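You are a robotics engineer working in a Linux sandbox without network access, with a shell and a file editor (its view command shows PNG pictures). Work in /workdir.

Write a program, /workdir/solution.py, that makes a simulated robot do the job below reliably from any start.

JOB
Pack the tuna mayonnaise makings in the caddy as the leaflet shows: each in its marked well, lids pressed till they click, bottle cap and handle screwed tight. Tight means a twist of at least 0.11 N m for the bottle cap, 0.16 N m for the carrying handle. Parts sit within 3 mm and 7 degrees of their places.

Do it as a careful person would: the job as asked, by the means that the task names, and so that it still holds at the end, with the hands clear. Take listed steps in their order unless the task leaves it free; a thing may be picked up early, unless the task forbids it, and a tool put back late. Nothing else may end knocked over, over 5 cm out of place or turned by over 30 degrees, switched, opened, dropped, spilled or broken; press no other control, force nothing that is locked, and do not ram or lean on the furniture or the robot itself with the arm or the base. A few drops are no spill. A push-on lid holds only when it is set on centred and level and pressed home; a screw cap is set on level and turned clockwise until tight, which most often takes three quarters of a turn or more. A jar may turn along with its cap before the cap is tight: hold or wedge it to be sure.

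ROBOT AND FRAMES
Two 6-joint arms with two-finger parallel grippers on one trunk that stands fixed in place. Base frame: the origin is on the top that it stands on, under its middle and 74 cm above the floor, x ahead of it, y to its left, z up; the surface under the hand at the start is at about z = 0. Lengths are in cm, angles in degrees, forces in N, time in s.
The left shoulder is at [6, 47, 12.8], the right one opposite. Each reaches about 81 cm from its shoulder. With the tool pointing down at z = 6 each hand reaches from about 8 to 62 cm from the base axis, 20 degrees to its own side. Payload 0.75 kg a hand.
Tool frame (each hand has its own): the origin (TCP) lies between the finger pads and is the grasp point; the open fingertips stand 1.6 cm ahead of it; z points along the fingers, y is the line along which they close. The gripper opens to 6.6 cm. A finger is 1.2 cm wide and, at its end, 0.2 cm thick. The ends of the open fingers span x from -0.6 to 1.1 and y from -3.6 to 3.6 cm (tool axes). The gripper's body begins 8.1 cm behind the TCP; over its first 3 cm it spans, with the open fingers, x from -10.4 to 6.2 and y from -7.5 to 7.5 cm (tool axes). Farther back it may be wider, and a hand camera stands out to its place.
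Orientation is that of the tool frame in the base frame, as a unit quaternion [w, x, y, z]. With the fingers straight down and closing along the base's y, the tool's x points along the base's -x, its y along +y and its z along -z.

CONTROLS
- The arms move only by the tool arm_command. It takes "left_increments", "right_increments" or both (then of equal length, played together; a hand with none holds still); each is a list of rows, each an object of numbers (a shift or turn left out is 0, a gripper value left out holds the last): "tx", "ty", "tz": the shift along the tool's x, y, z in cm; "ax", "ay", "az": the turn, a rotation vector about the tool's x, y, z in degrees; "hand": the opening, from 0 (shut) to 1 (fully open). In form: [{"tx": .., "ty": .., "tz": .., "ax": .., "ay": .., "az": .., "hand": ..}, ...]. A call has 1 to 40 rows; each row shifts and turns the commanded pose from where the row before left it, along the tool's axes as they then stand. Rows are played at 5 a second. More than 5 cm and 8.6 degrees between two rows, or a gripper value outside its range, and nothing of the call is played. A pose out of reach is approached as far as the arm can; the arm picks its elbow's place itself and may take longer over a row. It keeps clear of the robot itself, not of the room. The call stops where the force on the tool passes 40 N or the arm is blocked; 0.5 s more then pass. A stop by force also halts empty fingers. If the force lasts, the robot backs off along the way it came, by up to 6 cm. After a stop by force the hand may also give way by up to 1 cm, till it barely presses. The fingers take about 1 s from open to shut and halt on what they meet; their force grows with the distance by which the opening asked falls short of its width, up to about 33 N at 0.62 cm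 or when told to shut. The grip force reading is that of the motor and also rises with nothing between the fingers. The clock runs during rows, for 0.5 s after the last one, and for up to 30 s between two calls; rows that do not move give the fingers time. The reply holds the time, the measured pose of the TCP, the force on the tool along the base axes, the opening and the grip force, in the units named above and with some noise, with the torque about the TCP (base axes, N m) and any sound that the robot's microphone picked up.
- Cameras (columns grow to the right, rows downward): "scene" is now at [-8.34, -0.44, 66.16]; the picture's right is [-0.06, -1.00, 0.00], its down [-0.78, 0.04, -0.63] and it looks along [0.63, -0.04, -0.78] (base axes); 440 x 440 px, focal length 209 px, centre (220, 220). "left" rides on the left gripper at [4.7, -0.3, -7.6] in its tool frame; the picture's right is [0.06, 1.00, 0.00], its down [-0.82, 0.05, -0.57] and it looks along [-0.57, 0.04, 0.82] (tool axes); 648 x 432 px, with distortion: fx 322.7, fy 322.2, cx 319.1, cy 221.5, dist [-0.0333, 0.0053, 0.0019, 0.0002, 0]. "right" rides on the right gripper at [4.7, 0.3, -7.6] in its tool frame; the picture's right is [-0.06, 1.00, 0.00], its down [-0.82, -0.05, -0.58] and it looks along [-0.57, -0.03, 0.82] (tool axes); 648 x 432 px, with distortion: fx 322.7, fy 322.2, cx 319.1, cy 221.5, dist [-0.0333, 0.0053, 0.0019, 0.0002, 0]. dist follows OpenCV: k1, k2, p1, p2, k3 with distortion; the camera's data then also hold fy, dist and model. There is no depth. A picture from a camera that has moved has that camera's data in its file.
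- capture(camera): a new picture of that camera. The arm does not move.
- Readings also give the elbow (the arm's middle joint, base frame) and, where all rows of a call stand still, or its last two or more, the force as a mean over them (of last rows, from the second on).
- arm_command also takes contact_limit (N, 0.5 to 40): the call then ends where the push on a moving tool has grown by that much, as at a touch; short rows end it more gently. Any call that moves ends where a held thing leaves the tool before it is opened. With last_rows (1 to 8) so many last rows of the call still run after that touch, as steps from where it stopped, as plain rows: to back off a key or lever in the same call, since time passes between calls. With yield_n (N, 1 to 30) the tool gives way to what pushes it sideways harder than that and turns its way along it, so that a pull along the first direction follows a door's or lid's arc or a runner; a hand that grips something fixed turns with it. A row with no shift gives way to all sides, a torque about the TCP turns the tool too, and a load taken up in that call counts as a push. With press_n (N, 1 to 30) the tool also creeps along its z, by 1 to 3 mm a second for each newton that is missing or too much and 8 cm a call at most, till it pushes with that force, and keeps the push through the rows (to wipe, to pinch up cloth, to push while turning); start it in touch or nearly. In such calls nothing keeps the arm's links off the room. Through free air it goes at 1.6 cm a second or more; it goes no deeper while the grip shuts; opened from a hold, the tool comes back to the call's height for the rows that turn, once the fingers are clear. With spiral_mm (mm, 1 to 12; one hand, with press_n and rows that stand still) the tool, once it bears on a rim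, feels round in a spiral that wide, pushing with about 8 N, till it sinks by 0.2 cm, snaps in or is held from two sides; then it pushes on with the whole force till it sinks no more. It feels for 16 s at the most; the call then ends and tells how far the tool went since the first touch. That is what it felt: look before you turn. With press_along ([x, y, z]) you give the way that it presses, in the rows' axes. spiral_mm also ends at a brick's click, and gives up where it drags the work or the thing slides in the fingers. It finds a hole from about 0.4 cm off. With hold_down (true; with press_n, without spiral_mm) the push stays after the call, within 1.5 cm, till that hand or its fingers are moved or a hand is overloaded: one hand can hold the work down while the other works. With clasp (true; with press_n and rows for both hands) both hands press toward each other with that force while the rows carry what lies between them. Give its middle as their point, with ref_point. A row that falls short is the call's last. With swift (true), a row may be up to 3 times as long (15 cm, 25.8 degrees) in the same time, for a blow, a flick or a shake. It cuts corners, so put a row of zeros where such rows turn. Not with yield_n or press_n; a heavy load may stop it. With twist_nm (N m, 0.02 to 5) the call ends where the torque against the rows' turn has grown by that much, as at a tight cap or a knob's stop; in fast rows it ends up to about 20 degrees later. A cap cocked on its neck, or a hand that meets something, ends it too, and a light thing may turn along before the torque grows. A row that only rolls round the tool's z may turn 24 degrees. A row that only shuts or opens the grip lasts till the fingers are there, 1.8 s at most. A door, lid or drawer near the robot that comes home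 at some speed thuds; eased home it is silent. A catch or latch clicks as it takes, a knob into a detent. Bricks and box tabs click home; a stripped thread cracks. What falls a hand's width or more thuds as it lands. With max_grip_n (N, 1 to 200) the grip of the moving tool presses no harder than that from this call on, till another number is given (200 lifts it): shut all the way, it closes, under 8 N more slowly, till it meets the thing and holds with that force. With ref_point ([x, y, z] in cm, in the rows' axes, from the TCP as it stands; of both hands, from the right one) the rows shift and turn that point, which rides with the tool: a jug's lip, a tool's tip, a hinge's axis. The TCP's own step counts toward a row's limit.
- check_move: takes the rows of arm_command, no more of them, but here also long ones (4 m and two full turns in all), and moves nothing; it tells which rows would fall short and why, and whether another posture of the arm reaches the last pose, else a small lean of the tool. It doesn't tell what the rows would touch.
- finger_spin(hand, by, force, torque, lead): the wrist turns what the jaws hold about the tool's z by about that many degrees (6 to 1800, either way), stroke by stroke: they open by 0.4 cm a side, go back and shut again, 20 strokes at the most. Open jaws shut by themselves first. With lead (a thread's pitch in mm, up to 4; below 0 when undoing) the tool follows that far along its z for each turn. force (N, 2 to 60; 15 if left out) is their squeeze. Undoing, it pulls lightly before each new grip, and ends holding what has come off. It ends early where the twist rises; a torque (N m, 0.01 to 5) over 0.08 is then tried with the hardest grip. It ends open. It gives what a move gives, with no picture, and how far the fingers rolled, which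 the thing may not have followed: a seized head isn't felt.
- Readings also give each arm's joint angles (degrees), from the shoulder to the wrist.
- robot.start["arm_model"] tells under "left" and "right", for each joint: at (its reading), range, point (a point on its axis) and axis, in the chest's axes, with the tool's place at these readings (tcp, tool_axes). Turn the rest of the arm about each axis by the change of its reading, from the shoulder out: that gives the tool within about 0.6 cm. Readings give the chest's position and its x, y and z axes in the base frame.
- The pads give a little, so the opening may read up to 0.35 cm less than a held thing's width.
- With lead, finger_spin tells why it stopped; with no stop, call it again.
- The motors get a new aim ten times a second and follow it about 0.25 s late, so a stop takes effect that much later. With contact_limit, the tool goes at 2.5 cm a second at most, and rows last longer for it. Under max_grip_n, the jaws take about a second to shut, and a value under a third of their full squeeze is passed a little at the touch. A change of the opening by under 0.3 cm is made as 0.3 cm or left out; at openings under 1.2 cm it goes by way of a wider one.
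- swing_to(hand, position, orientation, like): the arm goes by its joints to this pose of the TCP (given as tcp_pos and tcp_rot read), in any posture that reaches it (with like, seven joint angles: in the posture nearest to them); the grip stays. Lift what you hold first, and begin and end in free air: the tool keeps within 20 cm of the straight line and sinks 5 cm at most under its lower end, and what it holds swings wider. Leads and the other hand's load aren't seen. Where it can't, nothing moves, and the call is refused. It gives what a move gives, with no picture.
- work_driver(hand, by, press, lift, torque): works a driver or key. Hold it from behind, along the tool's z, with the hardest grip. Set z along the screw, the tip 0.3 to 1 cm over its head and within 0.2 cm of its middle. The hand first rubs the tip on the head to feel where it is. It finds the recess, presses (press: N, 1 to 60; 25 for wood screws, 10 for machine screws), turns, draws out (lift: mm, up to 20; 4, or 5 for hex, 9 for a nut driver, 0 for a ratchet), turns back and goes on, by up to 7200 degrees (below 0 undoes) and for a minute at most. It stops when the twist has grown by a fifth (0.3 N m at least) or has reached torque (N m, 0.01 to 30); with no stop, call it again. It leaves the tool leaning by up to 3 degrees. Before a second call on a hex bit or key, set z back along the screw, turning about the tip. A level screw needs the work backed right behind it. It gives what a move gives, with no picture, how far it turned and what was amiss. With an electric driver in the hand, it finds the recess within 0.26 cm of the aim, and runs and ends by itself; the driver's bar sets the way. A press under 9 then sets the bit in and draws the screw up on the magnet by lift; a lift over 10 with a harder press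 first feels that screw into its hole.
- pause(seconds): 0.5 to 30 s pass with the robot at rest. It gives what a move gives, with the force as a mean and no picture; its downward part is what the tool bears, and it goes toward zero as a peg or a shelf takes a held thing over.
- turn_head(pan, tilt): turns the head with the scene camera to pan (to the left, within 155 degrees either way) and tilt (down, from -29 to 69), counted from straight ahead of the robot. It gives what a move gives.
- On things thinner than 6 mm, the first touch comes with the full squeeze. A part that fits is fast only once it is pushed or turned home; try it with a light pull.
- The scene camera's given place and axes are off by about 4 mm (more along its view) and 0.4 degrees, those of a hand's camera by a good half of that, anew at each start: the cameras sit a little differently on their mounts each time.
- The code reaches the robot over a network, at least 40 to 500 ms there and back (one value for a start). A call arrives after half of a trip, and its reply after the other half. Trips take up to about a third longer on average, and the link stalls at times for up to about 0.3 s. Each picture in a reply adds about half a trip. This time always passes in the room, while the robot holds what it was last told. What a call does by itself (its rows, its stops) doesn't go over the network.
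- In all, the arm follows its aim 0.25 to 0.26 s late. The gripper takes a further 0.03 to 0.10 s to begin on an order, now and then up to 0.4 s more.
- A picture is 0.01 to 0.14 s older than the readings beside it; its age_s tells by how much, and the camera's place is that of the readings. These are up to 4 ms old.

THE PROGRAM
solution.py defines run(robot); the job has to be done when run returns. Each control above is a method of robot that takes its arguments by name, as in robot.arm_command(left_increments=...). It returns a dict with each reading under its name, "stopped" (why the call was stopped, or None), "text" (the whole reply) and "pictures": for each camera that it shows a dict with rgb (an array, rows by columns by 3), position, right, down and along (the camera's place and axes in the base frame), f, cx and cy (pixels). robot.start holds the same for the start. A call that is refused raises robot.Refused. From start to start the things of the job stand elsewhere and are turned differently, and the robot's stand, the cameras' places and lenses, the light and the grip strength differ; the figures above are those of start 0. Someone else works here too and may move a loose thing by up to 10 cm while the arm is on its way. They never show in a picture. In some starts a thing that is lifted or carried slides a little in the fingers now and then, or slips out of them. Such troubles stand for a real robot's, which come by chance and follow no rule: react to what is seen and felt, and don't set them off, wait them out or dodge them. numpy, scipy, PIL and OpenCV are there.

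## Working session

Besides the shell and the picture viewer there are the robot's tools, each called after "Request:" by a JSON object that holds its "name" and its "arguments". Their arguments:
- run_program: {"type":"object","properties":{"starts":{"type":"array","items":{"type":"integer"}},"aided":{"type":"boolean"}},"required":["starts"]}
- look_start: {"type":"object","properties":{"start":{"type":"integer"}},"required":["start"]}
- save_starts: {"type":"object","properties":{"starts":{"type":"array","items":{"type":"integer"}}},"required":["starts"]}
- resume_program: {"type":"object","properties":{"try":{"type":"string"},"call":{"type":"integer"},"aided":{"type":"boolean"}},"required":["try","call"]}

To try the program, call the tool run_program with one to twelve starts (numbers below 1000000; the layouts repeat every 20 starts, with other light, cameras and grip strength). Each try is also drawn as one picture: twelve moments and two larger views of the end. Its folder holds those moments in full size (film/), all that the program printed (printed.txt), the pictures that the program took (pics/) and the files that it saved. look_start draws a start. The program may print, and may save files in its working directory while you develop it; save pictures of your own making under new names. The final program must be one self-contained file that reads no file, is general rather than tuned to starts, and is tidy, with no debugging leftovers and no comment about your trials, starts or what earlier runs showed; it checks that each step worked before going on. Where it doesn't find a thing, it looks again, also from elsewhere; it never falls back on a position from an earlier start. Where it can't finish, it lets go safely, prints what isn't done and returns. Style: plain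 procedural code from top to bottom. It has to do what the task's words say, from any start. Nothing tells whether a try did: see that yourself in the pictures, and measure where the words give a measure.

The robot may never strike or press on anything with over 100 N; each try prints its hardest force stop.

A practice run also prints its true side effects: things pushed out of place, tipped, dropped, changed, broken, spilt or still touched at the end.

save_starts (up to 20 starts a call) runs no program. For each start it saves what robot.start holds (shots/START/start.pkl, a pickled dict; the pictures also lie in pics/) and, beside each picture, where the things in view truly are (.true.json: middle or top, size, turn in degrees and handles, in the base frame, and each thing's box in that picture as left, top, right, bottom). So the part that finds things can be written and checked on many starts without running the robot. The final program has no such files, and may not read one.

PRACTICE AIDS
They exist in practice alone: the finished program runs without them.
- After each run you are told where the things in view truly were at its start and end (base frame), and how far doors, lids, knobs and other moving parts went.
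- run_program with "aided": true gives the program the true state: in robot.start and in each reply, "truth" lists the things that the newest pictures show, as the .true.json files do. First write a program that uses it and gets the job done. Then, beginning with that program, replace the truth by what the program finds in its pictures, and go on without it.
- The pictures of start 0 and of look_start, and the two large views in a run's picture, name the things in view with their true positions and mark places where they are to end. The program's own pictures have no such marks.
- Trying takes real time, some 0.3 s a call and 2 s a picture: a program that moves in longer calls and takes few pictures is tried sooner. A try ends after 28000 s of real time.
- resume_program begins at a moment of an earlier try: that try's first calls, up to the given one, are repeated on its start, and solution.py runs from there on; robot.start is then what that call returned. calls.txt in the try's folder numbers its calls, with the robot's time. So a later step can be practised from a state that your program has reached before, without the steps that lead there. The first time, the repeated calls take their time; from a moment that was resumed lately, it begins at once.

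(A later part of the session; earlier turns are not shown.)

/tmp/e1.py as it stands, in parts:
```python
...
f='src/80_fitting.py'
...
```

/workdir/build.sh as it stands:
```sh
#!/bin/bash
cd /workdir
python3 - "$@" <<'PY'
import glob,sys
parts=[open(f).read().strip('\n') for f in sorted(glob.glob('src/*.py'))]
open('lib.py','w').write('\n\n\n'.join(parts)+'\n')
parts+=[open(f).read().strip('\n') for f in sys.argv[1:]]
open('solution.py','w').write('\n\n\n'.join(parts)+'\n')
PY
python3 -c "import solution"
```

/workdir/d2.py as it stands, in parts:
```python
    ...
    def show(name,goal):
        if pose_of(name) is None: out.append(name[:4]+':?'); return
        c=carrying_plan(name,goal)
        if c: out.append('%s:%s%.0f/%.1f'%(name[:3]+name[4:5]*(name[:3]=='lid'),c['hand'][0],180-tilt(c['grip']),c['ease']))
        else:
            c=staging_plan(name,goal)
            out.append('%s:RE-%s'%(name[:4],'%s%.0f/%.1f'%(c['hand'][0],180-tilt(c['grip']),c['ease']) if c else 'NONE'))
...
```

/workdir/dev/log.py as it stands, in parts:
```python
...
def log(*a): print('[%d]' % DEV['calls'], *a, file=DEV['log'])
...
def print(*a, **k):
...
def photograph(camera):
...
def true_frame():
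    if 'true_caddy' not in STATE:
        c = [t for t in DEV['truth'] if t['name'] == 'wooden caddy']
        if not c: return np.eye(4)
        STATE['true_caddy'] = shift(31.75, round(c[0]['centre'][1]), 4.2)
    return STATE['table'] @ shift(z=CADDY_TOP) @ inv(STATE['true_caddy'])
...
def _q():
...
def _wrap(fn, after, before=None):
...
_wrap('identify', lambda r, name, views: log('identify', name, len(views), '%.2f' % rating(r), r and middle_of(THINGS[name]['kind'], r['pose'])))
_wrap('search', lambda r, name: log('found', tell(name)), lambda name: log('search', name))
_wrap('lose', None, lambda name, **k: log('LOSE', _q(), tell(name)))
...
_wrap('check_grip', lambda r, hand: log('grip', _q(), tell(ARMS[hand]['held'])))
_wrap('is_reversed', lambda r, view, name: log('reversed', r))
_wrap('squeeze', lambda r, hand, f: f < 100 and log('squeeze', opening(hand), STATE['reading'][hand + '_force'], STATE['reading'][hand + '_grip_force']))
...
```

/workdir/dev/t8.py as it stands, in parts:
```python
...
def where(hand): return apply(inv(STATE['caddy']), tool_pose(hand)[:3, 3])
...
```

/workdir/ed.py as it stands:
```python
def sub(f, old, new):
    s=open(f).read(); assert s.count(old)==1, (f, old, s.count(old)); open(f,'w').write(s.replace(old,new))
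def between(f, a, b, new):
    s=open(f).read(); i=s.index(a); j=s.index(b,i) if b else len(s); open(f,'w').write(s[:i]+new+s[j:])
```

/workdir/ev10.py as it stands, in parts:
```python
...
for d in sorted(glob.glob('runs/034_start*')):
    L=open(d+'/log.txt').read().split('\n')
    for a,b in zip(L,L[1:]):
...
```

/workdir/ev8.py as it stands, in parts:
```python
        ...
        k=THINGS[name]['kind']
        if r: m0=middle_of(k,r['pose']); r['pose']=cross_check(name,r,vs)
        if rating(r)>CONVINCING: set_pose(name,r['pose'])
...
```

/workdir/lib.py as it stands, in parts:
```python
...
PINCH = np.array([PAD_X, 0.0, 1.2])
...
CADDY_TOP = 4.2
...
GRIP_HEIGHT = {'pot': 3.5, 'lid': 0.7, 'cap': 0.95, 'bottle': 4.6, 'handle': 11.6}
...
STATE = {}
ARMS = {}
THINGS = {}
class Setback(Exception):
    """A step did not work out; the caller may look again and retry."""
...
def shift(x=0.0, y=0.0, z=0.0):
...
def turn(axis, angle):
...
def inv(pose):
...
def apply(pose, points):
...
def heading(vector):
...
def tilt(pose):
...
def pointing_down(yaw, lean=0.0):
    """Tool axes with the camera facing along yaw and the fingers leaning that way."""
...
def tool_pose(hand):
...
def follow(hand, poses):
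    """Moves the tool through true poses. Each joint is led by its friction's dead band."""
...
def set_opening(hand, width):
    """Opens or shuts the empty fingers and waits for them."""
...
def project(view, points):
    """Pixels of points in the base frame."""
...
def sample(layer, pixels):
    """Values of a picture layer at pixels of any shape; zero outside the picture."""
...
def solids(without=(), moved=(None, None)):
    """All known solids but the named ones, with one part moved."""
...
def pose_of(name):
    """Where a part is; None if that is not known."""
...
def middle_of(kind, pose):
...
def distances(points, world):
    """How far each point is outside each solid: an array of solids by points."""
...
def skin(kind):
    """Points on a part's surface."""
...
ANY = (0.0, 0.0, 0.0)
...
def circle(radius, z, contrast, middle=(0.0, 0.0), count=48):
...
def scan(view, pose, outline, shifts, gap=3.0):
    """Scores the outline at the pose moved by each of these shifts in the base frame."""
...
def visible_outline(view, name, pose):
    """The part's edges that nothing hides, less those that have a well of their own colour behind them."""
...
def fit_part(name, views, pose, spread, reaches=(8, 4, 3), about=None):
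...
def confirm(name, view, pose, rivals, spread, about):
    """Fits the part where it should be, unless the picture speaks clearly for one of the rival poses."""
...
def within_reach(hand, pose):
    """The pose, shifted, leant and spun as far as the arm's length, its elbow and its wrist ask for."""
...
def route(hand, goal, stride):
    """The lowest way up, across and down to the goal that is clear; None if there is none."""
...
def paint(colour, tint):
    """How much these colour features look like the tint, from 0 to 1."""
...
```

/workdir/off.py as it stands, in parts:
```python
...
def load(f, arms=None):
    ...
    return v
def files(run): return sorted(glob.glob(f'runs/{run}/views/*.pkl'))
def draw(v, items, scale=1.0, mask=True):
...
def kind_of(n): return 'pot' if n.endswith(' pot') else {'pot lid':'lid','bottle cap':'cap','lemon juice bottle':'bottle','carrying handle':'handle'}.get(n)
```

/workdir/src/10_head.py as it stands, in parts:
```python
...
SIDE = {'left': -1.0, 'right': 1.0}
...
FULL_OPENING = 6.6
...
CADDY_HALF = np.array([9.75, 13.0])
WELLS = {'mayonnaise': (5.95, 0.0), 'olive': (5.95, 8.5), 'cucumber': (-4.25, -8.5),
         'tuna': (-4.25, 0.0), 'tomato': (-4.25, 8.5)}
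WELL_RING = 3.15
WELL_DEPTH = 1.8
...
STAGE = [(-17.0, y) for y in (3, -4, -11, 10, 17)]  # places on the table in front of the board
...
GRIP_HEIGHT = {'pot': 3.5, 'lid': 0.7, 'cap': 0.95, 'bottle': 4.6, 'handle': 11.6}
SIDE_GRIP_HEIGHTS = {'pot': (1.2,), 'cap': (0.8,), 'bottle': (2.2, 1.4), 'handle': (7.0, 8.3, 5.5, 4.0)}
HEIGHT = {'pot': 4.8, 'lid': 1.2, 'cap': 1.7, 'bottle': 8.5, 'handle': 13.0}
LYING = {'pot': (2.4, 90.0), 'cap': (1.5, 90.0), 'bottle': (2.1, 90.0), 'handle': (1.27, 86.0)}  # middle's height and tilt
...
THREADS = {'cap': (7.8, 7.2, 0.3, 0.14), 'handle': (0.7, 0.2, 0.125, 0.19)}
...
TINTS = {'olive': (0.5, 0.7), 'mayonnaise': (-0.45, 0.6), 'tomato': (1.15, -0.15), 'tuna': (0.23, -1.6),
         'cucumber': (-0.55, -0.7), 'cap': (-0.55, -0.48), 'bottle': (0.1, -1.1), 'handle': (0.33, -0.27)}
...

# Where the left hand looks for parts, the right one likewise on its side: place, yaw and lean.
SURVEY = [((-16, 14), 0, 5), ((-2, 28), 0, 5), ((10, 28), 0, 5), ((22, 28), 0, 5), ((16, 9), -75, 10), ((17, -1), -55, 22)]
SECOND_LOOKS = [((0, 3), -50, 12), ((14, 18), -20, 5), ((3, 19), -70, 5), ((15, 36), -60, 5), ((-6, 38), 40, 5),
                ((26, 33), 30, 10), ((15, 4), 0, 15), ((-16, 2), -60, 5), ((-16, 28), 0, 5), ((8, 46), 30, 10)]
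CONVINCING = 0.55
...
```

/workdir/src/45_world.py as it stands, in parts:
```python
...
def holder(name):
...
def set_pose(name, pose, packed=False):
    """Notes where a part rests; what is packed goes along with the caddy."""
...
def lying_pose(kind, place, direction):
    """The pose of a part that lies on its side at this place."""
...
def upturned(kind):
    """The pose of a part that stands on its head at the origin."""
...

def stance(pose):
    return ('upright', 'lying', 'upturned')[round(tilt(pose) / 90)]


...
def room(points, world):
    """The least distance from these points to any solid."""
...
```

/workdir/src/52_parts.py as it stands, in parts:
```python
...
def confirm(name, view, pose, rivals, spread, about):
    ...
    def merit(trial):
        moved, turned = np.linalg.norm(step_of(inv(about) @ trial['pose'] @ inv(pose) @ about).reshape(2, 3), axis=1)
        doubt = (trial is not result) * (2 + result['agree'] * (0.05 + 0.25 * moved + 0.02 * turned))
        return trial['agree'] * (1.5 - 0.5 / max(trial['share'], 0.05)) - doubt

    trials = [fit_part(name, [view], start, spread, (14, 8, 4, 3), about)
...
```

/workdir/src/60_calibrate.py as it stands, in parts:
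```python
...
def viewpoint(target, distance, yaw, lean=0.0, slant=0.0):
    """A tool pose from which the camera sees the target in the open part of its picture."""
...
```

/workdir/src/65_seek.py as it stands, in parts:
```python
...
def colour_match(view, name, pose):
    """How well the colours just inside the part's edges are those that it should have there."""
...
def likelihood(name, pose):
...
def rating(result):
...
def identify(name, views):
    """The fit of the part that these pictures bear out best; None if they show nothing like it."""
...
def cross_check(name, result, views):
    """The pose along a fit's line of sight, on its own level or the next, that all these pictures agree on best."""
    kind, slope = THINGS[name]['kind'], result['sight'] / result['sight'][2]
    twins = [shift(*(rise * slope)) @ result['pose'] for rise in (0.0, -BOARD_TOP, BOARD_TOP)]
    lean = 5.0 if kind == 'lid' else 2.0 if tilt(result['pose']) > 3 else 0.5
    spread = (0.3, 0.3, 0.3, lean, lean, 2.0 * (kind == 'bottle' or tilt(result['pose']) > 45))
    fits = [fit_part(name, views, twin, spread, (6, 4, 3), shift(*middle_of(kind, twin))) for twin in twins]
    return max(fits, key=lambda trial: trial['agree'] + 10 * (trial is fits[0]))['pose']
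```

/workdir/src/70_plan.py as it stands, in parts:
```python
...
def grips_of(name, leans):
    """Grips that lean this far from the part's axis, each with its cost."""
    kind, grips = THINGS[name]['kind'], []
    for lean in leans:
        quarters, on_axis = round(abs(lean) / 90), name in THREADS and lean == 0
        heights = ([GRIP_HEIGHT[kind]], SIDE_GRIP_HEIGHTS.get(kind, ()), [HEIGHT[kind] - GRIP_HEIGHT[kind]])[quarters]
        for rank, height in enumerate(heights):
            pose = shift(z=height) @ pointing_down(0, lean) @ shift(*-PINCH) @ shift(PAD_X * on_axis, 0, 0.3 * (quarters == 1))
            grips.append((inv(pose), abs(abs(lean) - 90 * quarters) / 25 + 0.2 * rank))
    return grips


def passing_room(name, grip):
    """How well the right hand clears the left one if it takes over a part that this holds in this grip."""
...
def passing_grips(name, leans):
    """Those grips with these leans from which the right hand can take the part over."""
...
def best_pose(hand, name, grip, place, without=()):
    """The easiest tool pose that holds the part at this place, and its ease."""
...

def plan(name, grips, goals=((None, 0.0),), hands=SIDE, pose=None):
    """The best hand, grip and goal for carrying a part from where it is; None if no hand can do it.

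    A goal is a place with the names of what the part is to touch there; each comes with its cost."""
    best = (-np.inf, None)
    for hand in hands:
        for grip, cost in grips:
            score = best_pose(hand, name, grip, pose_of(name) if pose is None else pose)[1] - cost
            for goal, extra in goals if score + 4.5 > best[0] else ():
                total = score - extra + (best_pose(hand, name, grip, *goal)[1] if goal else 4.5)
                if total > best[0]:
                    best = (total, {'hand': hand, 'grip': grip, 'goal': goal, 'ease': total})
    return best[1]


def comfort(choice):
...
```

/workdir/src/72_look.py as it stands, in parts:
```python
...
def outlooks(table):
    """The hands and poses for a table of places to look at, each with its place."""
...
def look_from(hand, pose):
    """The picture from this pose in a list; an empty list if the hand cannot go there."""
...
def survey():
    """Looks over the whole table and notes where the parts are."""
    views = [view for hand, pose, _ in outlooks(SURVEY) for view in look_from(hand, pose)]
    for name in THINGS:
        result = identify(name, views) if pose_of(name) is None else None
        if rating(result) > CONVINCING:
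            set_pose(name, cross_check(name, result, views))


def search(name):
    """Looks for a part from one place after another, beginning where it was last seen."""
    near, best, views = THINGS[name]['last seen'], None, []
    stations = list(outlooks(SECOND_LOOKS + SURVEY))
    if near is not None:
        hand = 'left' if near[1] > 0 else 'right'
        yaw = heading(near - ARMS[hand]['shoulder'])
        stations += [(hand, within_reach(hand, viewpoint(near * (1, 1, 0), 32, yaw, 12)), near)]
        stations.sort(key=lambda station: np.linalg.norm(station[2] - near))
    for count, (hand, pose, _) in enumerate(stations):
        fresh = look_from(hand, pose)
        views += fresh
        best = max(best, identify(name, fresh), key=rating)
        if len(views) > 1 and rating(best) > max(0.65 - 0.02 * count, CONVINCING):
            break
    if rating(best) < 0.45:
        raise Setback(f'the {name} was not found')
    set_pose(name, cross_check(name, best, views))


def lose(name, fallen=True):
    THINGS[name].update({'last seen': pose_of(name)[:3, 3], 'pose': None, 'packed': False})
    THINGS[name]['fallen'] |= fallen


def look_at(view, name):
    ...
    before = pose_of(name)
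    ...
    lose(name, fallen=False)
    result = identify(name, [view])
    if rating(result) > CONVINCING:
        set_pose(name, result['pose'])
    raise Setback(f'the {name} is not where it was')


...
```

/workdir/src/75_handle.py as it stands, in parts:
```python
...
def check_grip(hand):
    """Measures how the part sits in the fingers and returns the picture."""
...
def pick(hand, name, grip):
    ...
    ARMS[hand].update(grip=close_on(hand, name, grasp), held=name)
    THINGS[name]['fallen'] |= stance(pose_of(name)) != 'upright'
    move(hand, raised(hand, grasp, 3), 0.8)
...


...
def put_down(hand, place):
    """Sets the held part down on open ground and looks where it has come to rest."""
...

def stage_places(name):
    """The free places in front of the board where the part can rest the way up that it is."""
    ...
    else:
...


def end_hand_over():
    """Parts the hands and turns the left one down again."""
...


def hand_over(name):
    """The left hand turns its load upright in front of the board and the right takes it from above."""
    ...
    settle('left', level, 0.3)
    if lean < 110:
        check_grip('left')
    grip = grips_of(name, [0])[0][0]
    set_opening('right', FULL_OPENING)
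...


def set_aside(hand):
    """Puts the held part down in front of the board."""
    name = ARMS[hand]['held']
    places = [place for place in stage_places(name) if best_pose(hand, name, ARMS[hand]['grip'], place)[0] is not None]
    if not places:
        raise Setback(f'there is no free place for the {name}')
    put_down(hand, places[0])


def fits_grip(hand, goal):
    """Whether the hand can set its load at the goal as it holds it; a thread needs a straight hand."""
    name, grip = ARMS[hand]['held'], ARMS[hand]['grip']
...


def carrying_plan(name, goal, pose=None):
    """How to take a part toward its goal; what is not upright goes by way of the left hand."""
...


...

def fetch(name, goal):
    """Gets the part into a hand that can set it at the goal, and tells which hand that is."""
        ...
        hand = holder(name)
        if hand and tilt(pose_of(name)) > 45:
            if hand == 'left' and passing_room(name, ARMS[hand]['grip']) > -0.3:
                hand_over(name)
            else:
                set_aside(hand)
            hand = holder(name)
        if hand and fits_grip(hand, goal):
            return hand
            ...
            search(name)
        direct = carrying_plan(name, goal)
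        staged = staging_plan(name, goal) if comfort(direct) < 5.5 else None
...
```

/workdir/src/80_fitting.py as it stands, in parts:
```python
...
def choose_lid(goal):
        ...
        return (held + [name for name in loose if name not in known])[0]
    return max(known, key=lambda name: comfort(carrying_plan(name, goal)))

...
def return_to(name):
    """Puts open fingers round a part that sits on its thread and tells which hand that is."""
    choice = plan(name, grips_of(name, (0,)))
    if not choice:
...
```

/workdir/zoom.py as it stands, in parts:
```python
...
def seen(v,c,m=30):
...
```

View /workdir/v/a.png

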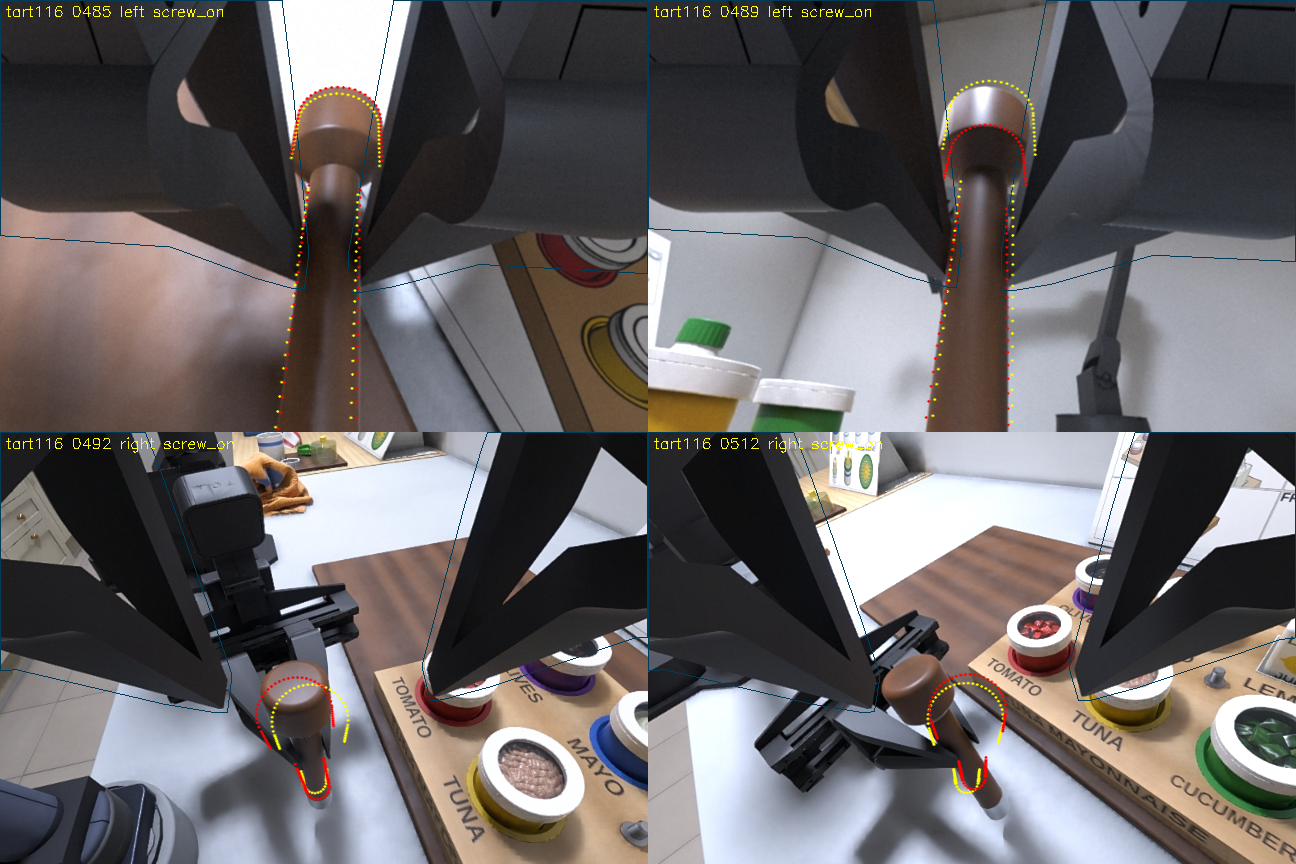

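```bash
cd /workdir && cat > ev11.py <<'EOF'
"""hand-over measurement from the right camera only"""
from off import *
import lib,sys
for d in sorted(sum((glob.glob('runs/'+p) for p in sys.argv[1:]),[])):
    L=open(d+'/log.txt').read().split('\n'); F=sorted(glob.glob(d+'/views/*.pkl'))
    for l in L:
        if '-- hand_over' not in l: continue
        n=int(l[1:l.index(']')]); nxt=[f for f in F if int(f[-8:-4])>n][:2]
        D=[pickle.load(open(f,'rb')) for f in nxt]
        k=[i for i,x in enumerate(D) if x['camera']=='right' and x['arms']['left']['held']]
        if not k: continue
        v=load(nxt[k[0]]); name=ARMS['left']['held']; kind=THINGS[name]['kind']
        spread = (0.5, 0.5, 0.5, 2.0, 2.0, 2 * (name == 'bottle'))
        old=fit_part(name,[v],pose_of(name),spread,(20,10,4,3))
        ARMS['left']['grip']=D[0]['arms']['left']['grip']
        pose,pinch=pose_of(name),tool_pose('left')@shift(*PINCH)
        rivals=[pinch@shift(x=along)@turn('y',lean)@inv(pinch)@pose for along in (0,-0.8,0.8) for lean in (-20,-10,0,10,20)]
        new=confirm(name,v,pose,rivals,(0.6,0.6,0.6,2.0,3.0,2.0),pinch)
        T=STATE['table']@shift(z=CADDY_TOP)@inv(STATE['true_caddy']) if 'true_caddy' in STATE else np.eye(4)
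        ts=[t for t in v['truth'] or () if kind_of(t['name'])==kind]
        def err(r):
            m=middle_of(kind,r['pose']); t=min(ts,key=lambda t:np.linalg.norm(apply(T,t['centre'])-m)) if ts else None
            return '%d/%.2f e%.1f t%.0f'%(r['agree'],r['share'],np.linalg.norm(m-apply(T,t['centre'])) if t else -1,tilt(r['pose'])), t
        dk=np.linalg.norm(apply(old['pose'],(0,0,GRIP_HEIGHT[kind]))-apply(new['pose'],(0,0,GRIP_HEIGHT[kind])))
        if dk>0.15 or new['share']<0.6 or kind!='handle': print(d[5:],n,name,'old',err(old)[0],'new',err(new)[0],'true tilt',ts and err(new)[1]['tilt'],'dk %.2f'%dk)
        else: print('.',end='')
EOF
OMP_NUM_THREADS=1 python3 ev11.py '03[2-6]_*'
```

```text
032_start54 10 lid 4 old 62/0.54 e0.1 t32 new 64/0.56 e0.1 t31 true tilt 148 dk 0.01
033_start54 30 cap old 45/0.78 e0.1 t33 new 45/0.78 e0.1 t33 true tilt 147 dk 0.02
034_start60 417 bottle old 91/0.59 e0.1 t2 new 90/0.58 e0.1 t1 true tilt 1 dk 0.07
...........035_start82 496 handle old 71/0.76 e0.2 t3 new 63/0.70 e0.2 t2 true tilt 4 dk 0.29
.....035_start94 383 bottle old 84/0.54 e0.3 t2 new 87/0.56 e0.3 t3 true tilt 0 dk 0.05
.035_start97 467 handle old 66/0.78 e0.1 t1 new 67/0.81 e0.1 t1 true tilt 2 dk 0.16
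..........036_start116 485 handle old 48/0.39 e0.8 t9 new 85/0.70 e0.1 t3 true tilt 0 dk 1.35
036_start116 506 handle old 22/0.23 e1.1 t17 new 94/0.72 e0.2 t14 true tilt 14 dk 3.51
036_start116 526 handle old 26/0.25 e1.4 t5 new 86/0.65 e1.0 t22 true tilt 25 dk 2.67
036_start116 541 handle old 28/0.28 e1.2 t3 new 95/0.71 e0.5 t26 true tilt 27 dk 2.96
036_start116 556 handle old 24/0.27 e1.3 t3 new 94/0.72 e0.3 t25 true tilt 26 dk 3.05
036_start116 572 handle old 21/0.23 e1.8 t16 new 86/0.71 e0.4 t24 true tilt 25 dk 4.74
036_start116 589 handle old 23/0.21 e2.0 t12 new 62/0.48 e1.8 t10 true tilt 27 dk 1.79
036_start116 603 handle old 24/0.23 e2.2 t10 new 64/0.49 e1.6 t11 true tilt 26 dk 1.76
```

```bash
cd /workdir && python3 - <<'EOF'
from ed import *
f='src/75_handle.py'
sub(f,"""    if lean < 110:
        check_grip('left')
""","")
sub(f,"""    spread = (0.5, 0.5, 0.5, 2.0, 2.0, 2 * (name == 'bottle'))
    result = fit_part(name, [photograph('right')], pose_of(name), spread, (20, 10, 4, 3))
    STATE['last'] = result
    left['grip'] = inv(tool_pose('left')) @ result['pose']
""","""    view, pinch = photograph('right'), tool_pose('left') @ shift(*PINCH)
    slid = [pinch @ shift(x=slide) @ turn('y', angle) @ inv(pinch) @ pose_of(name)
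            for slide in (0.0, -0.8, 0.8) for angle in range(-30, 31, 10)]
    result = confirm(name, view, pose_of(name), slid, (0.6, 0.6, 0.6, 2.0, 3.0, 2.0), pinch)
    if result['share'] < 0.4:
        raise Setback(f'the right hand does not see the {name} in the left one')
    left['grip'] = inv(tool_pose('left')) @ result['pose']
""")
sub('src/52_parts.py',"""        doubt = (trial is not result) * (2 + result['agree'] * (0.05 + 0.25 * moved + 0.02 * turned))
        return trial['agree'] * (1.5 - 0.5 / max(trial['share'], 0.05)) - doubt
""","""        doubt = (trial is not result) * (2 + 0.3 * turned + result['agree'] * (0.05 + 0.25 * moved + 0.02 * turned))
        return trial['agree'] * (1.5 - 0.5 / max(trial['share'], 0.4)) - doubt
""")
sub('dev/log.py',"_wrap('is_reversed'","_wrap('confirm', lambda r, name, view, pose, rivals, *a: len(rivals) > 20 and log('passing', _q(), 'tilt %.0f' % tilt(r['pose'])))\n_wrap('is_reversed'")
EOF
./build.sh dev/log.py; sed -n '/== pack_in_well mayo/,$p' runs/036_start100/log.txt | head -24 | cut -c1-150; grep -B2 -A7 "left the tool" runs/036_start108/log.txt | grep -v ">>\|--" | cut -c1-140; python3 z5.py 036_start100 mayonnaise 70 110
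```

```text
[62] == pack_in_well mayonnaise cpu 35 t 161
[62] pick left mayonnaise lean 10
[66] look 89/0.86/0.86 mayonnaise true [40.0, 16.0, 3.6] t0 | err [-0.06  0.06  0.13] tilt 0.1
[70] look 94/0.90/0.90 mayonnaise true [40.0, 16.0, 3.6] t0 | err [-0.07  0.08  0.08] tilt 0.2
[72] squeeze 4.72 [0.0, -0.6, 2.3] 14.7
[72] closed 4.72 q [43.9 19.5 97.4 -3.5 52.5  4.4]
[74] grip 61/0.87/0.00 mayonnaise true [39.8, 16.3, 6.0] t1 | err [-0.01  0.03  0.11] tilt 0.7
[75] STOP arm_command stopped in row 13 (left hand): the held thing left the tool; the commanded pose is now the measured one
[75] >> Setback: the left hand was stopped in row 13 (left hand): the held thing left the tool; the commanded pose is now the measured one.
[75] -- regroup
[76] LOSE 61/0.87/0.00 mayonnaise true [39.8, 16.3, 6.0] t1 | err [ -1.42 -15.98   5.51] tilt 0.6
[78] search mayonnaise
[81] identify mayonnaise 1 0.28 [36.46  5.61  6.63]
[83] identify mayonnaise 1 0.31 [36.57  5.87  6.62]
[85] identify mayonnaise 1 0.19 [36.42  5.07  6.61]
[88] identify mayonnaise 1 0.64 [36.52  4.22  6.53]
[88] found mayonnaise true [37.2, 5.6, 5.7] t62 | err [-0.5  -1.09  0.74] tilt 90.1
[88] pick left mayonnaise lean 90
[92] LOSE 21/0.23/0.18 mayonnaise true [37.2, 5.6, 5.7] t62 | err [-0.5  -1.09  0.74] tilt 90.1
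[92] identify mayonnaise 1 0.28 [36.58  5.85  6.86]
[92] >> Setback: the mayonnaise is not where it was.
[92] -- regroup
[95] search mayonnaise
[97] identify mayonnaise 1 0.28 [36.29  5.9   6.55]
[103] squeeze 4.58 [2.2, 2.7, -0.7] 11.8
[103] closed 4.58 q [ 47.9  -5.3 133.1 -12.1  67.9 148.2]
[104] STOP arm_command stopped in row 4 (right hand): the held thing left the tool; the commanded pose is now the measured one
[105] LOSE 86/0.83/0.83 olive true [23.7, -33.4, 3.6] t0 | err [-0.01 -0.13  2.91] tilt 0.7
[107] search olive
[110] identify olive 1 0.69 [ 23.79 -33.29   3.45]
[112] identify olive 1 0.76 [ 23.68 -33.38   3.69]
[112] found olive true [23.6, -33.3, 3.6] t0 | err [ 0.14 -0.01  0.03] tilt 0.4
[112] pick right olive lean 20
[500] grip 27/0.57/0.00 handle true [15.1, 7.4, 1.7] t84 | err [0.08 0.16 1.14] tilt 101.9
[501] STOP arm_command stopped in row 1 (left hand): the held thing left the tool; the commanded pose is now the measured one
[502] LOSE 27/0.57/0.00 handle true [15.1, 7.4, 1.7] t84 | err [0.09 0.25 1.55] tilt 102.0
[504] search handle
[507] identify handle 1 0.33 [13.49  5.12  1.28]
[509] identify handle 1 0.79 [12.83  7.78  1.46]
[509] found handle true [12.7, 7.6, 1.3] t86 | err [0.08 0.22 0.02] tilt 86.3
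[509] pick left handle lean 90
```

View /workdir/v/a.png

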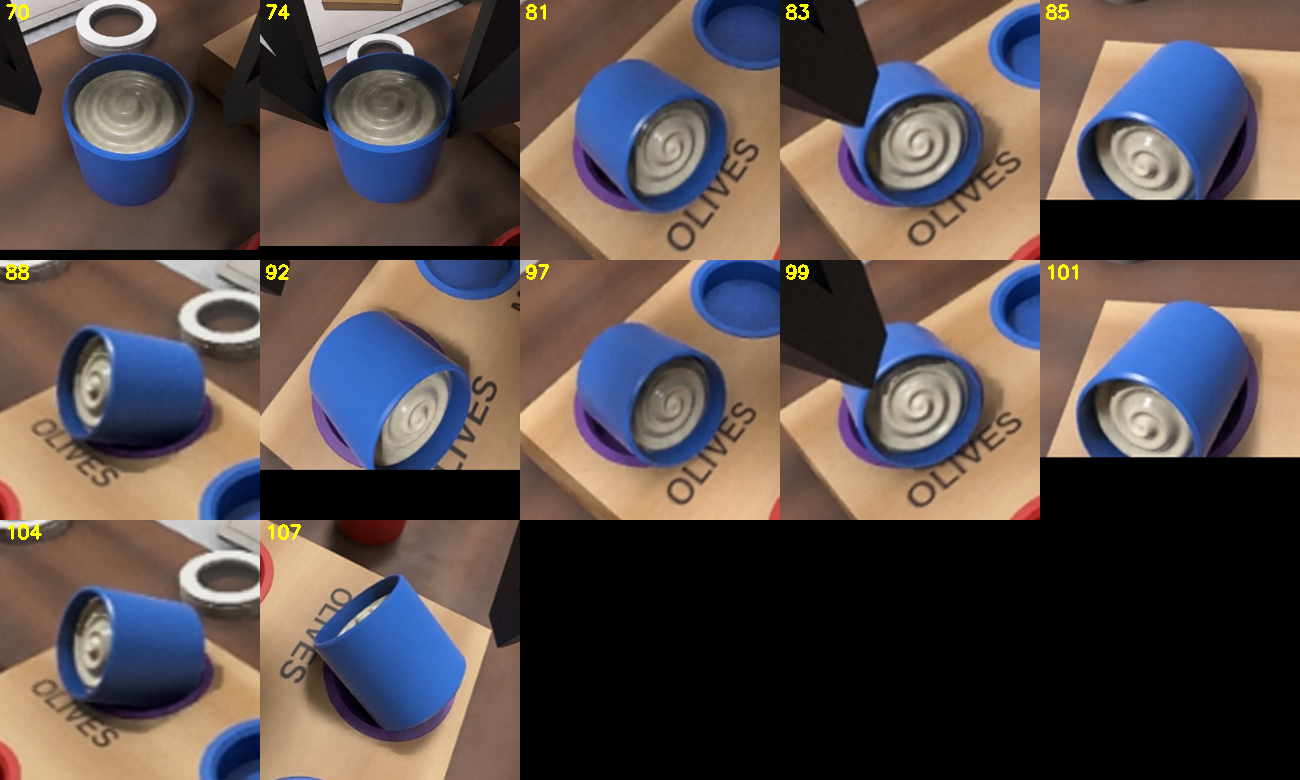

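```bash
cd /workdir && cat > src/67_tumbled.py <<'EOF'
# ---------------------------------------------------------------- finding a part that has tumbled

def likeness(view, name):
    """How much each pixel looks like the part; where its like or the fingers are known to be, it is left open."""
    group = next((group for group in LOOKALIKES if THINGS[name]['kind'] in group or name in group), ())
    if 'lid' in group:
        bright = np.clip(view['colour'][..., 0] - np.percentile(view['colour'][..., 0], 90) + 1.3, 0, 0.5) / 0.5
        layer = bright * np.exp(-0.5 * (np.linalg.norm(view['colour'][..., 1:], axis=2) / 0.15) ** 2)
    else:
        layer = paint(view['colour'], TINTS[name])
    shapes = [apply(pose_of(known), skin(thing['kind'])) for known, thing in THINGS.items()
              if (known in group or thing['kind'] in group) and pose_of(known) is not None]
    shapes += [apply(STATE['caddy'], circle(WELL_RING, 0, ANY, WELLS[known])[:, :3]) for known in {name, *group} & set(WELLS)]
    layer = np.float32(np.where(view['free'] > 0, layer, 0.4))
    for points in shapes:
        covered = cv2.fillConvexPoly(np.zeros_like(layer), cv2.convexHull(np.int32(project(view, points))), 1)
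        layer = np.minimum(layer, 1 - 0.6 * covered)
    return layer


def lumps(name, views, near):
    """The places round this one where most pictures show something like the part, the likeliest first."""
    cell = 0.5
    grid = np.moveaxis(np.mgrid[-16:16:cell, -16:16:cell, 0:14:cell], 0, -1) + near * (1, 1, 0)
    votes = np.prod([0.1 + sample(likeness(view, name) - 0.3, project(view, grid)) + 0.3 for view in views], axis=0)
    votes = votes ** (2 / len(views)) * (distances(grid.reshape(-1, 3), solids((name, 'caddy', *SIDE))).min(0) > 0).reshape(votes.shape)
    size = LUMP[THINGS[name]['kind']] / cell
    strength = ndimage.gaussian_filter(votes, size) - ndimage.gaussian_filter(votes, 2.2 * size)
    peaks = (strength == ndimage.maximum_filter(strength, 7)) & (strength > 0.3 * strength.max())
    return grid[peaks][np.argsort(-strength[peaks])]


def all_turns(kind):
    """Evenly spread ways in which a part may be turned about the middle of its thick end."""
    step = {'handle': 10, 'bottle': 18}.get(kind, 20)
    middle = shift(z=-(GRIP_HEIGHT[kind] if kind == 'handle' else HEIGHT[kind] / 2))
    return [turn('z', direction) @ turn('y', slope) @ turn('z', spin) @ middle for slope in range(0, 181, step)
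            for direction in np.linspace(0, 360, int(360 * np.sin(np.radians(slope)) / step) + 1, endpoint=False)
            for spin in ((0, 30, 60) if kind == 'bottle' else (0,))]


def tumbled_fits(name, views, place):
    """Fits of the part to these pictures, however it is turned, near this place."""
    kind, ranked = THINGS[name]['kind'], []
    shifts = np.mgrid[-1.2:1.3:0.4, -1.2:1.3:0.4, -1.8:1.9:0.6].reshape(3, -1).T
    for pose in (shift(*place) @ way for way in all_turns(kind)):
        outlines = [visible_outline(view, name, pose)[::3] for view in views]
        scores = sum((len(outline) * scan(view, pose, outline, shifts, 4.0)
                      for view, outline in zip(views, outlines) if len(outline)), np.zeros(len(shifts)))
        ranked.append((scores.max(), shift(*shifts[scores.argmax()]) @ pose))
    ranked.sort(key=lambda entry: -entry[0])
    spread = (0.6, 0.6, 0.6, 10.0, 10.0, 10.0 * (kind == 'bottle'))
    return [fit_part(name, views, pose, spread, (10, 7, 4, 3), shift(*middle_of(kind, pose)) @ pose @ shift(*-inv(pose)[:3, :3] @ pose[:3, 3]))
            for _, pose in ranked[:8]]
EOF
python3 - <<'EOF'
from ed import *
sub('src/67_tumbled.py',"shift(*middle_of(kind, pose)) @ pose @ shift(*-inv(pose)[:3, :3] @ pose[:3, 3]))\n            for","pose @ shift(z=HEIGHT[kind] / 2)) for")
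sub('src/10_head.py',"\n# Where the left hand looks","""LOOKALIKES = [('lid', 'bottle'), ('cucumber', 'cap')]
LUMP = {'pot': 1.5, 'lid': 1.5, 'cap': 0.9, 'bottle': 1.6, 'handle': 1.0}  # the blur that makes a part one lump

# Where the left hand looks""")
EOF
./build.sh dev/log.py; cat > ev12.py <<'EOF'
"""ev12.py run name call call ...: tumbled search on these views"""
from off import *
import sys,time
def trial(run,name,calls,show=True):
    views=[load(f'runs/{run}/views/{int(n):04d}.pkl') for n in calls]
    kind=THINGS[name]['kind']; THINGS[name]['pose']=None; near=THINGS[name]['last seen']
    T=STATE['table']@shift(z=CADDY_TOP)@inv(STATE['true_caddy'])
    known=[middle_of(kind,pose_of(n)) for n,t in THINGS.items() if t['kind']==kind and pose_of(n) is not None]
    ts=[t for v in views for t in v['truth'] if kind_of(t['name'])==kind and (kind!='pot' or name in t['name'])]
    t=max(ts,key=lambda t:min([np.linalg.norm(apply(T,t['centre'])-k) for k in known]+[9])); c=apply(T,t['centre'])
    t0=time.process_time(); places=lumps(name,views,near)
    print(run,name,'true',t['centre'],t['tilt'],'lumps',np.linalg.norm(places[:6]-c,axis=1).round(1),'%.1fs'%(time.process_time()-t0))
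    for p in places[:2]:
        R=sorted(tumbled_fits(name,views,p),key=lambda r:-r['agree'])
        print('  ',['%d/%.2f e%.1f t%.0f'%(r['agree'],r['share'],np.linalg.norm(middle_of(kind,r['pose'])-c),tilt(r['pose'])) for r in R[:4]],'%.1fs'%(time.process_time()-t0))
if __name__=='__main__': trial(sys.argv[1],sys.argv[2],sys.argv[3:])
EOF
OMP_NUM_THREADS=1 python3 ev12.py 036_start100 mayonnaise 81 83 85 88; python3 -c "
import pickle;d=pickle.load(open('runs/036_start100/views/0088.pkl','rb'));print([t for t in d['truth'] if 'mayo' in t['name']])"
```

```text
036_start100 mayonnaise true [37.2, 5.6, 5.7] 62 lumps [1.7 9. ] 0.1s
   ['272/0.75 e0.1 t62', '270/0.74 e0.1 t62', '162/0.45 e0.2 t72', '96/0.28 e0.8 t46'] 1.9s
   ['34/0.34 e8.5 t38', '31/0.29 e9.2 t25', '31/0.28 e8.9 t28', '29/0.28 e8.8 t19'] 3.4s
[{'name': 'blue mayonnaise pot', 'centre': [37.2, 5.6, 5.7], 'size': [4.8, 4.8, 4.8], 'yaw': -107.0, 'tilt': 62, 'foot_top_z': [2.2, 9.2]}]
```

```bash
cd /workdir && cat > /tmp/e5.py <<'EOF'
from ed import *
f='src/67_tumbled.py'
between(f,'def lumps(','def all_turns','''def lumps(name, views, near):
    """The places round this one where most pictures show something like the part, the likeliest first."""
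    cell = 0.5
    grid = np.moveaxis(np.mgrid[-16:16:cell, -16:16:cell, 0:14:cell], 0, -1) + near * (1, 1, 0)
    votes = np.prod([0.4 + sample(likeness(view, name) - 0.3, project(view, grid)) for view in views], axis=0)
    empty = distances(grid.reshape(-1, 3), solids((name, 'caddy', *SIDE))).min(0) > 0
    votes = votes ** (2 / len(views)) * empty.reshape(votes.shape)
    size = LUMP[THINGS[name]['kind']] / cell
    strength = ndimage.gaussian_filter(votes, size) - ndimage.gaussian_filter(votes, 2.2 * size)
    peaks = (strength == ndimage.maximum_filter(strength, 7)) & (strength > 0.3 * strength.max())
    return grid[peaks][np.argsort(-strength[peaks])]


''')
open(f,'a').write('''

def consensus(name, result, views):
    """Rates from 0 to 1 how well the pictures together bear a fit out."""
    pose = result['pose']
    vacant = room(middle_of(THINGS[name]['kind'], pose), solids((name, 'caddy', *SIDE))) > -0.3
    colour = np.median([colour_match(view, name, pose) for view in views])
    return vacant * min(result['share'], result['agree'] / 150) * min(1.0, colour / 0.55) * likelihood(name, pose)


def locate(name, views, near):
    """The part's pose near this place, at rest in the usual way or any other; None if the pictures do not show it."""
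    resting = identify(name, views)
    fits = [cross_check(name, resting, views)] if resting else []
    best = max([(consensus(name, result, views), 0, result) for result in fits], default=(0.0,))
    for place in lumps(name, views, near)[:4]:
        if best[0] < 0.72:
            fits = tumbled_fits(name, views, place)
            best = max([best] + [(consensus(name, result, views) - 0.03, 0, result) for result in fits], key=lambda entry: entry[0])
    STATE['located'] = best
    return best[2]['pose'] if best[0] > 0.5 else None
''')
sub('src/65_seek.py',"""    \"\"\"The pose along a fit's line of sight, on its own level or the next, that all these pictures agree on best.\"\"\"""","""    \"\"\"The fit along this one's line of sight, on its own level or the next, that all the pictures agree on best.\"\"\"""")
sub('src/65_seek.py',"10 * (trial is fits[0]))['pose']","10 * (trial is fits[0]))")
sub('ev8.py',"r['pose']=cross_check(name,r,vs)","r['pose']=cross_check(name,r,vs)['pose']")
f='src/72_look.py'
sub(f,"cross_check(name, result, views))","cross_check(name, result, views)['pose'])")
between(f,'def search(name)','def lose(','''def search_near(name, near):
    """Looks at a place from four sides; the part's pose if it is there, else None."""
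    hands = sorted(SIDE, key=lambda hand: SIDE[hand] * near[1])
    poses = [(hand, viewpoint(np.r_[near[:2], 3.0], 28, heading(near - ARMS[hand]['shoulder']) + swerve, 10))
             for hand in hands for swerve in (-45, 45)]
    views = [view for hand, pose in poses for view in look_from(hand, within_reach(hand, pose))]
    return locate(name, views, near) if views else None


def search_afar(name, near):
    """Looks over the table from one place after another, the nearest first, for the part's pose."""
    stations, best, views = list(outlooks(SECOND_LOOKS + SURVEY)), None, []
    if near is not None:
        stations.sort(key=lambda station: np.linalg.norm(station[2] - near))
    for count, (hand, pose, _) in enumerate(stations):
        fresh = look_from(hand, pose)
        views += fresh
        best = max(best, identify(name, fresh), key=rating)
        if len(views) > 1 and rating(best) > max(0.65 - 0.02 * count, CONVINCING):
            break
    if rating(best) > 0.45:
        return cross_check(name, best, views)['pose']
    return search_near(name, best['pose'][:3, 3]) if best else None


def search(name):
    """Finds a part again, beginning where it was last seen."""
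    near = THINGS[name]['last seen']
    pose = None if near is None else search_near(name, near)
    pose = search_afar(name, near) if pose is None else pose
    if pose is None:
        raise Setback(f'the {name} was not found')
    set_pose(name, pose)


''')
sub(f,"""    result = identify(name, [view])
    if rating(result) > CONVINCING:
        set_pose(name, result['pose'])
    raise Setback(f'the {name} is not where it was')""","""    raise Setback(f'the {name} is not where it was')""")
sub(f,"'last seen': pose_of(name)[:3, 3]","'last seen': middle_of(THINGS[name]['kind'], pose_of(name))")
sub('src/45_world.py',"""def stance(pose):
    return ('upright', 'lying', 'upturned')[round(tilt(pose) / 90)]
""","""def stances(pose):
    \"\"\"The ways up into which a hand from above can turn a part from this pose, the nearest first.\"\"\"
    turns = {stance: abs(tilt(pose) - slope) for stance, slope in (('upright', 7), ('lying', 95), ('upturned', 170))}
    return sorted((stance for stance in turns if turns[stance] < 72), key=turns.get)
""")
f='src/75_handle.py'
sub(f,"stance(pose_of(name)) != 'upright'","tilt(pose_of(name)) > 45")
between(f,'def stage_places(','def end_hand_over','''def resting_ways(kind, stance):
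    """Poses in which a part can rest that way up."""
    if stance == 'lying':
        return [lying_pose(kind, (0, 0, 0), direction) for direction in range(-150, 0, 30) if kind in LYING]
    return [upturned(kind)] if stance == 'upturned' else [np.eye(4)] + [turn('z', 45)] * (kind == 'bottle')


def stage_places(name, ways):
    """The free places in front of the board where the part, turned like one of these poses, meets the table."""
    kind, world = THINGS[name]['kind'], solids((name, 'table', *SIDE))
    ways = [shift(*-middle_of(kind, way)[:2], -apply(way, skin(kind))[:, 2].min() + 0.05) @ way for way in ways]
    places = [shift(*apply(STATE['table'], (*spot, 0))) @ way for spot in STAGE for way in ways]
    return [place for place in places if room(apply(place, skin(kind)), world) > 1.0]


''')
between(f,'def set_aside(','def fits_grip','''def set_aside(hand):
    """Puts the held part down in front of the board, as it is held if it cannot be made to rest."""
    name, grip = ARMS[hand]['held'], ARMS[hand]['grip']
    for ways in (resting_ways(THINGS[name]['kind'], stances(pointing_down(0) @ grip)[0]), [pointing_down(0) @ grip]):
        for place in stage_places(name, ways):
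            if best_pose(hand, name, grip, place)[0] is not None:
                return put_down(hand, place)
    raise Setback(f'there is no free place for the {name}')


''')
between(f,'def carrying_plan(','def fetch(','''def carrying_plan(name, goal, pose):
    """How to take a part from this pose toward its goal; what is not upright goes by way of the left hand."""
    choices = []
    for stance in stances(pose):
        if stance == 'upright':
            choices.append(plan(name, pose, grips_of(name, (0,) if name in THREADS else LEANS[stance]), [(goal, 0.0)]))
        else:
            choices.append(plan(name, pose, passing_grips(name, LEANS[stance]), hands=['left']))
    return max(choices, key=comfort)


def staging_plan(name, goal):
    """How to move a part to a place from where a hand can carry it to its goal."""
    choices = []
    for stance in stances(pose_of(name)):
        places = stage_places(name, resting_ways(THINGS[name]['kind'], stance))
        goals = [((place, ()), max(8.0 - comfort(carrying_plan(name, goal, place)), 0.0)) for place in places]
        grips = grips_of(name, LEANS[stance] + STAGING_LEANS[stance])
        choices.append(plan(name, pose_of(name), grips, [(place, cost) for place, cost in goals if cost < 3.0]))
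    return max(choices, key=comfort)


''')
sub(f,"""        if hand and tilt(pose_of(name)) > 45:
            if hand == 'left' and passing_room(name, ARMS[hand]['grip']) > -0.3:
                hand_over(name)
            else:
                set_aside(hand)
            hand = holder(name)
""","""        if hand == 'left' and not fits_grip(hand, goal) and passing_room(name, ARMS[hand]['grip']) > -0.3:
            hand_over(name)
            hand = holder(name)
""")
sub(f,"direct = carrying_plan(name, goal)","direct = carrying_plan(name, goal, pose_of(name))")
sub('src/80_fitting.py',"comfort(carrying_plan(name, goal))","comfort(carrying_plan(name, goal, pose_of(name)))")
sub('src/80_fitting.py',"plan(name, grips_of(name, (0,)))","plan(name, pose_of(name), grips_of(name, (0,)))")
sub('src/70_plan.py',"def plan(name, grips, goals=((None, 0.0),), hands=SIDE, pose=None):\n    \"\"\"The best hand, grip and goal for carrying a part from where it is;","def plan(name, pose, grips, goals=((None, 0.0),), hands=SIDE):\n    \"\"\"The best hand, grip and goal for carrying a part from this pose;")
sub('src/70_plan.py',"pose_of(name) if pose is None else pose)[1] - cost","pose)[1] - cost")
f='src/10_head.py'
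sub(f,"SIDE_GRIP_HEIGHTS = {'pot': (1.2,), 'cap'","SIDE_GRIP_HEIGHTS = {'pot': (1.2,), 'lid': (0.6,), 'cap'")
sub(f,"HEIGHT = {'pot': 4.8,","""# How far a grip may lean from a part's axis to carry or pass it on, and besides that to set it aside.
LEANS = {'upright': (0, 10, 20, 28, 35), 'lying': (90, 75, 105, 62, 120), 'upturned': (137, 143)}
STAGING_LEANS = {'upright': (44, -15, -30), 'lying': (-90, -75, -105, -60, -120), 'upturned': (180, 165, -170, -160, -152, -145)}
HEIGHT = {'pot': 4.8,""")
sub('src/70_plan.py',"SIDE_GRIP_HEIGHTS.get(kind, ())","SIDE_GRIP_HEIGHTS[kind]")
sub('d2.py',"c=carrying_plan(name,goal)","c=carrying_plan(name,goal,pose_of(name))")
sub('dev/log.py',"_wrap('search',","_wrap('locate', lambda r, name, views, near: log('locate', name, len(views), '%.2f' % STATE['located'][0], r is not None and (middle_of(THINGS[name]['kind'], r), round(tilt(r)))))\n_wrap('search',")
EOF
python3 /tmp/e5.py; grep -n "stance(" src/*.py; cat > dev/drop.py <<'EOF'
# stress test: lets parts fall on the way to their seats
DROP = {'done': set(), 'rng': None, 'now': False}
_bring, _travel = bring, travel
def bring(hand, goal, mouth):
    if DROP['rng'] is None: DROP['rng'] = np.random.default_rng(int(abs(ARMS['left']['offsets'][0]) * 1e6))
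    name = ARMS[hand]['held']
    chance = {'pot': 0.25, 'lid': 0.35}.get(THINGS[name]['kind'], 0.5)
    DROP['now'] = name not in DROP['done'] and DROP['rng'].random() < chance
    DROP['done'].add(name)
    return _bring(hand, goal, mouth)
def travel(hand, goal, required=True):
    if not (DROP['now'] and ARMS[hand]['held']): return _travel(hand, goal, required)
    DROP['now'] = False
    poses = route(hand, goal, 2.2)
    if poses is None: return _travel(hand, goal, required)
    near = [k for k, p in enumerate(poses) if (np.abs(apply(inv(STATE['caddy']), p[:3, 3])[:2]) < CADDY_HALF + 3).all()]
    places = [k for k in near if k == 0 or np.linalg.norm(poses[k][:2, 3] - poses[k - 1][:2, 3]) > 0.3] + near[-1:]
    follow(hand, poses[:int(DROP['rng'].choice(places)) + 1])
    log('DROP', ARMS[hand]['held'], pose_of(ARMS[hand]['held'])[:3, 3])
    set_opening(hand, FULL_OPENING)
    raise Setback('test drop')
EOF
./build.sh dev/log.py dev/drop.py; export OMP_NUM_THREADS=1; (python3 d2.py 0 3 4 5 > /tmp/a.txt 2>&1 & python3 d2.py 11 12 15 19 > /tmp/b.txt 2>&1; wait); cat /tmp/a.txt /tmp/b.txt | awk '{print $1,$2,$3,$4,$(NF-3),$(NF-2),$(NF-1),$NF}'
cat > d11.py <<'EOF'
from off import *
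import time
views=[load(f'runs/036_start100/views/{n:04d}.pkl') for n in (81,83,85,88)]
name='mayonnaise'; t=time.process_time(); P=locate(name,views,THINGS[name]['last seen']); print(STATE['located'][0],middle_of('pot',P),tilt(P),time.process_time()-t)
set_pose(name,P); goal=(STATE['caddy']@shift(*WELLS[name],-WELL_DEPTH),())
for c in (carrying_plan(name,goal,P),staging_plan(name,goal)): print(c and (c['hand'],180-tilt(c['grip']),c['ease']),time.process_time()-t)
EOF
python3 d11.py
```

```text
0 may:l10/8.6 oli:r20/8.1 cuc:l20/8.0 lid5:r0/9.0 bot:l90/8.9 cap:r0/9.0 han:l120/2.5
3 may:l10/8.6 oli:r20/7.6 cuc:l20/8.0 lid4:l28/7.5 bot:r28/6.8 cap:? hand:RE-r75/6.6
4 may:l10/8.6 oli:r20/7.6 cuc:l20/7.8 lid4:l0/8.2 bot:l35/6.8 cap:r0/9.0 han:l75/5.4
5 may:r0/9.0 oli:r0/8.2 cuc:l28/6.9 lid4:l10/6.5 bott:RE-l0/8.9 cap:r0/8.9 han:l90/8.3
11 may:l10/8.3 oli:r20/8.0 cuc:l20/7.8 lid5:r0/8.6 bot:l35/6.5 cap:r0/9.0 han:l105/6.4
12 may:l10/8.6 oli:r20/7.8 cuc:l20/8.0 lid4:l10/8.1 bot:l35/6.3 cap:r0/9.0 han:l105/3.0
15 may:l20/8.2 oli:r20/8.1 cuc:l20/8.1 lid2:r0/8.8 bot:l35/6.3 cap:r0/9.0 han:r0/8.0
19 may:l20/8.2 oli:r0/8.0 cuc:l28/7.0 lid4:l20/6.9 bott:RE-l0/8.9 cap:r0/9.0 han:l120/0.3
0.7193112947658402 [37.13  5.46  5.69] 61.639509992978915 5.607147927
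('right', np.float64(20.0), np.float64(7.1644716975272065)) 12.923876292000001
('right', np.float64(20.0), np.float64(7.209192642431052)) 12.923917902000001
```

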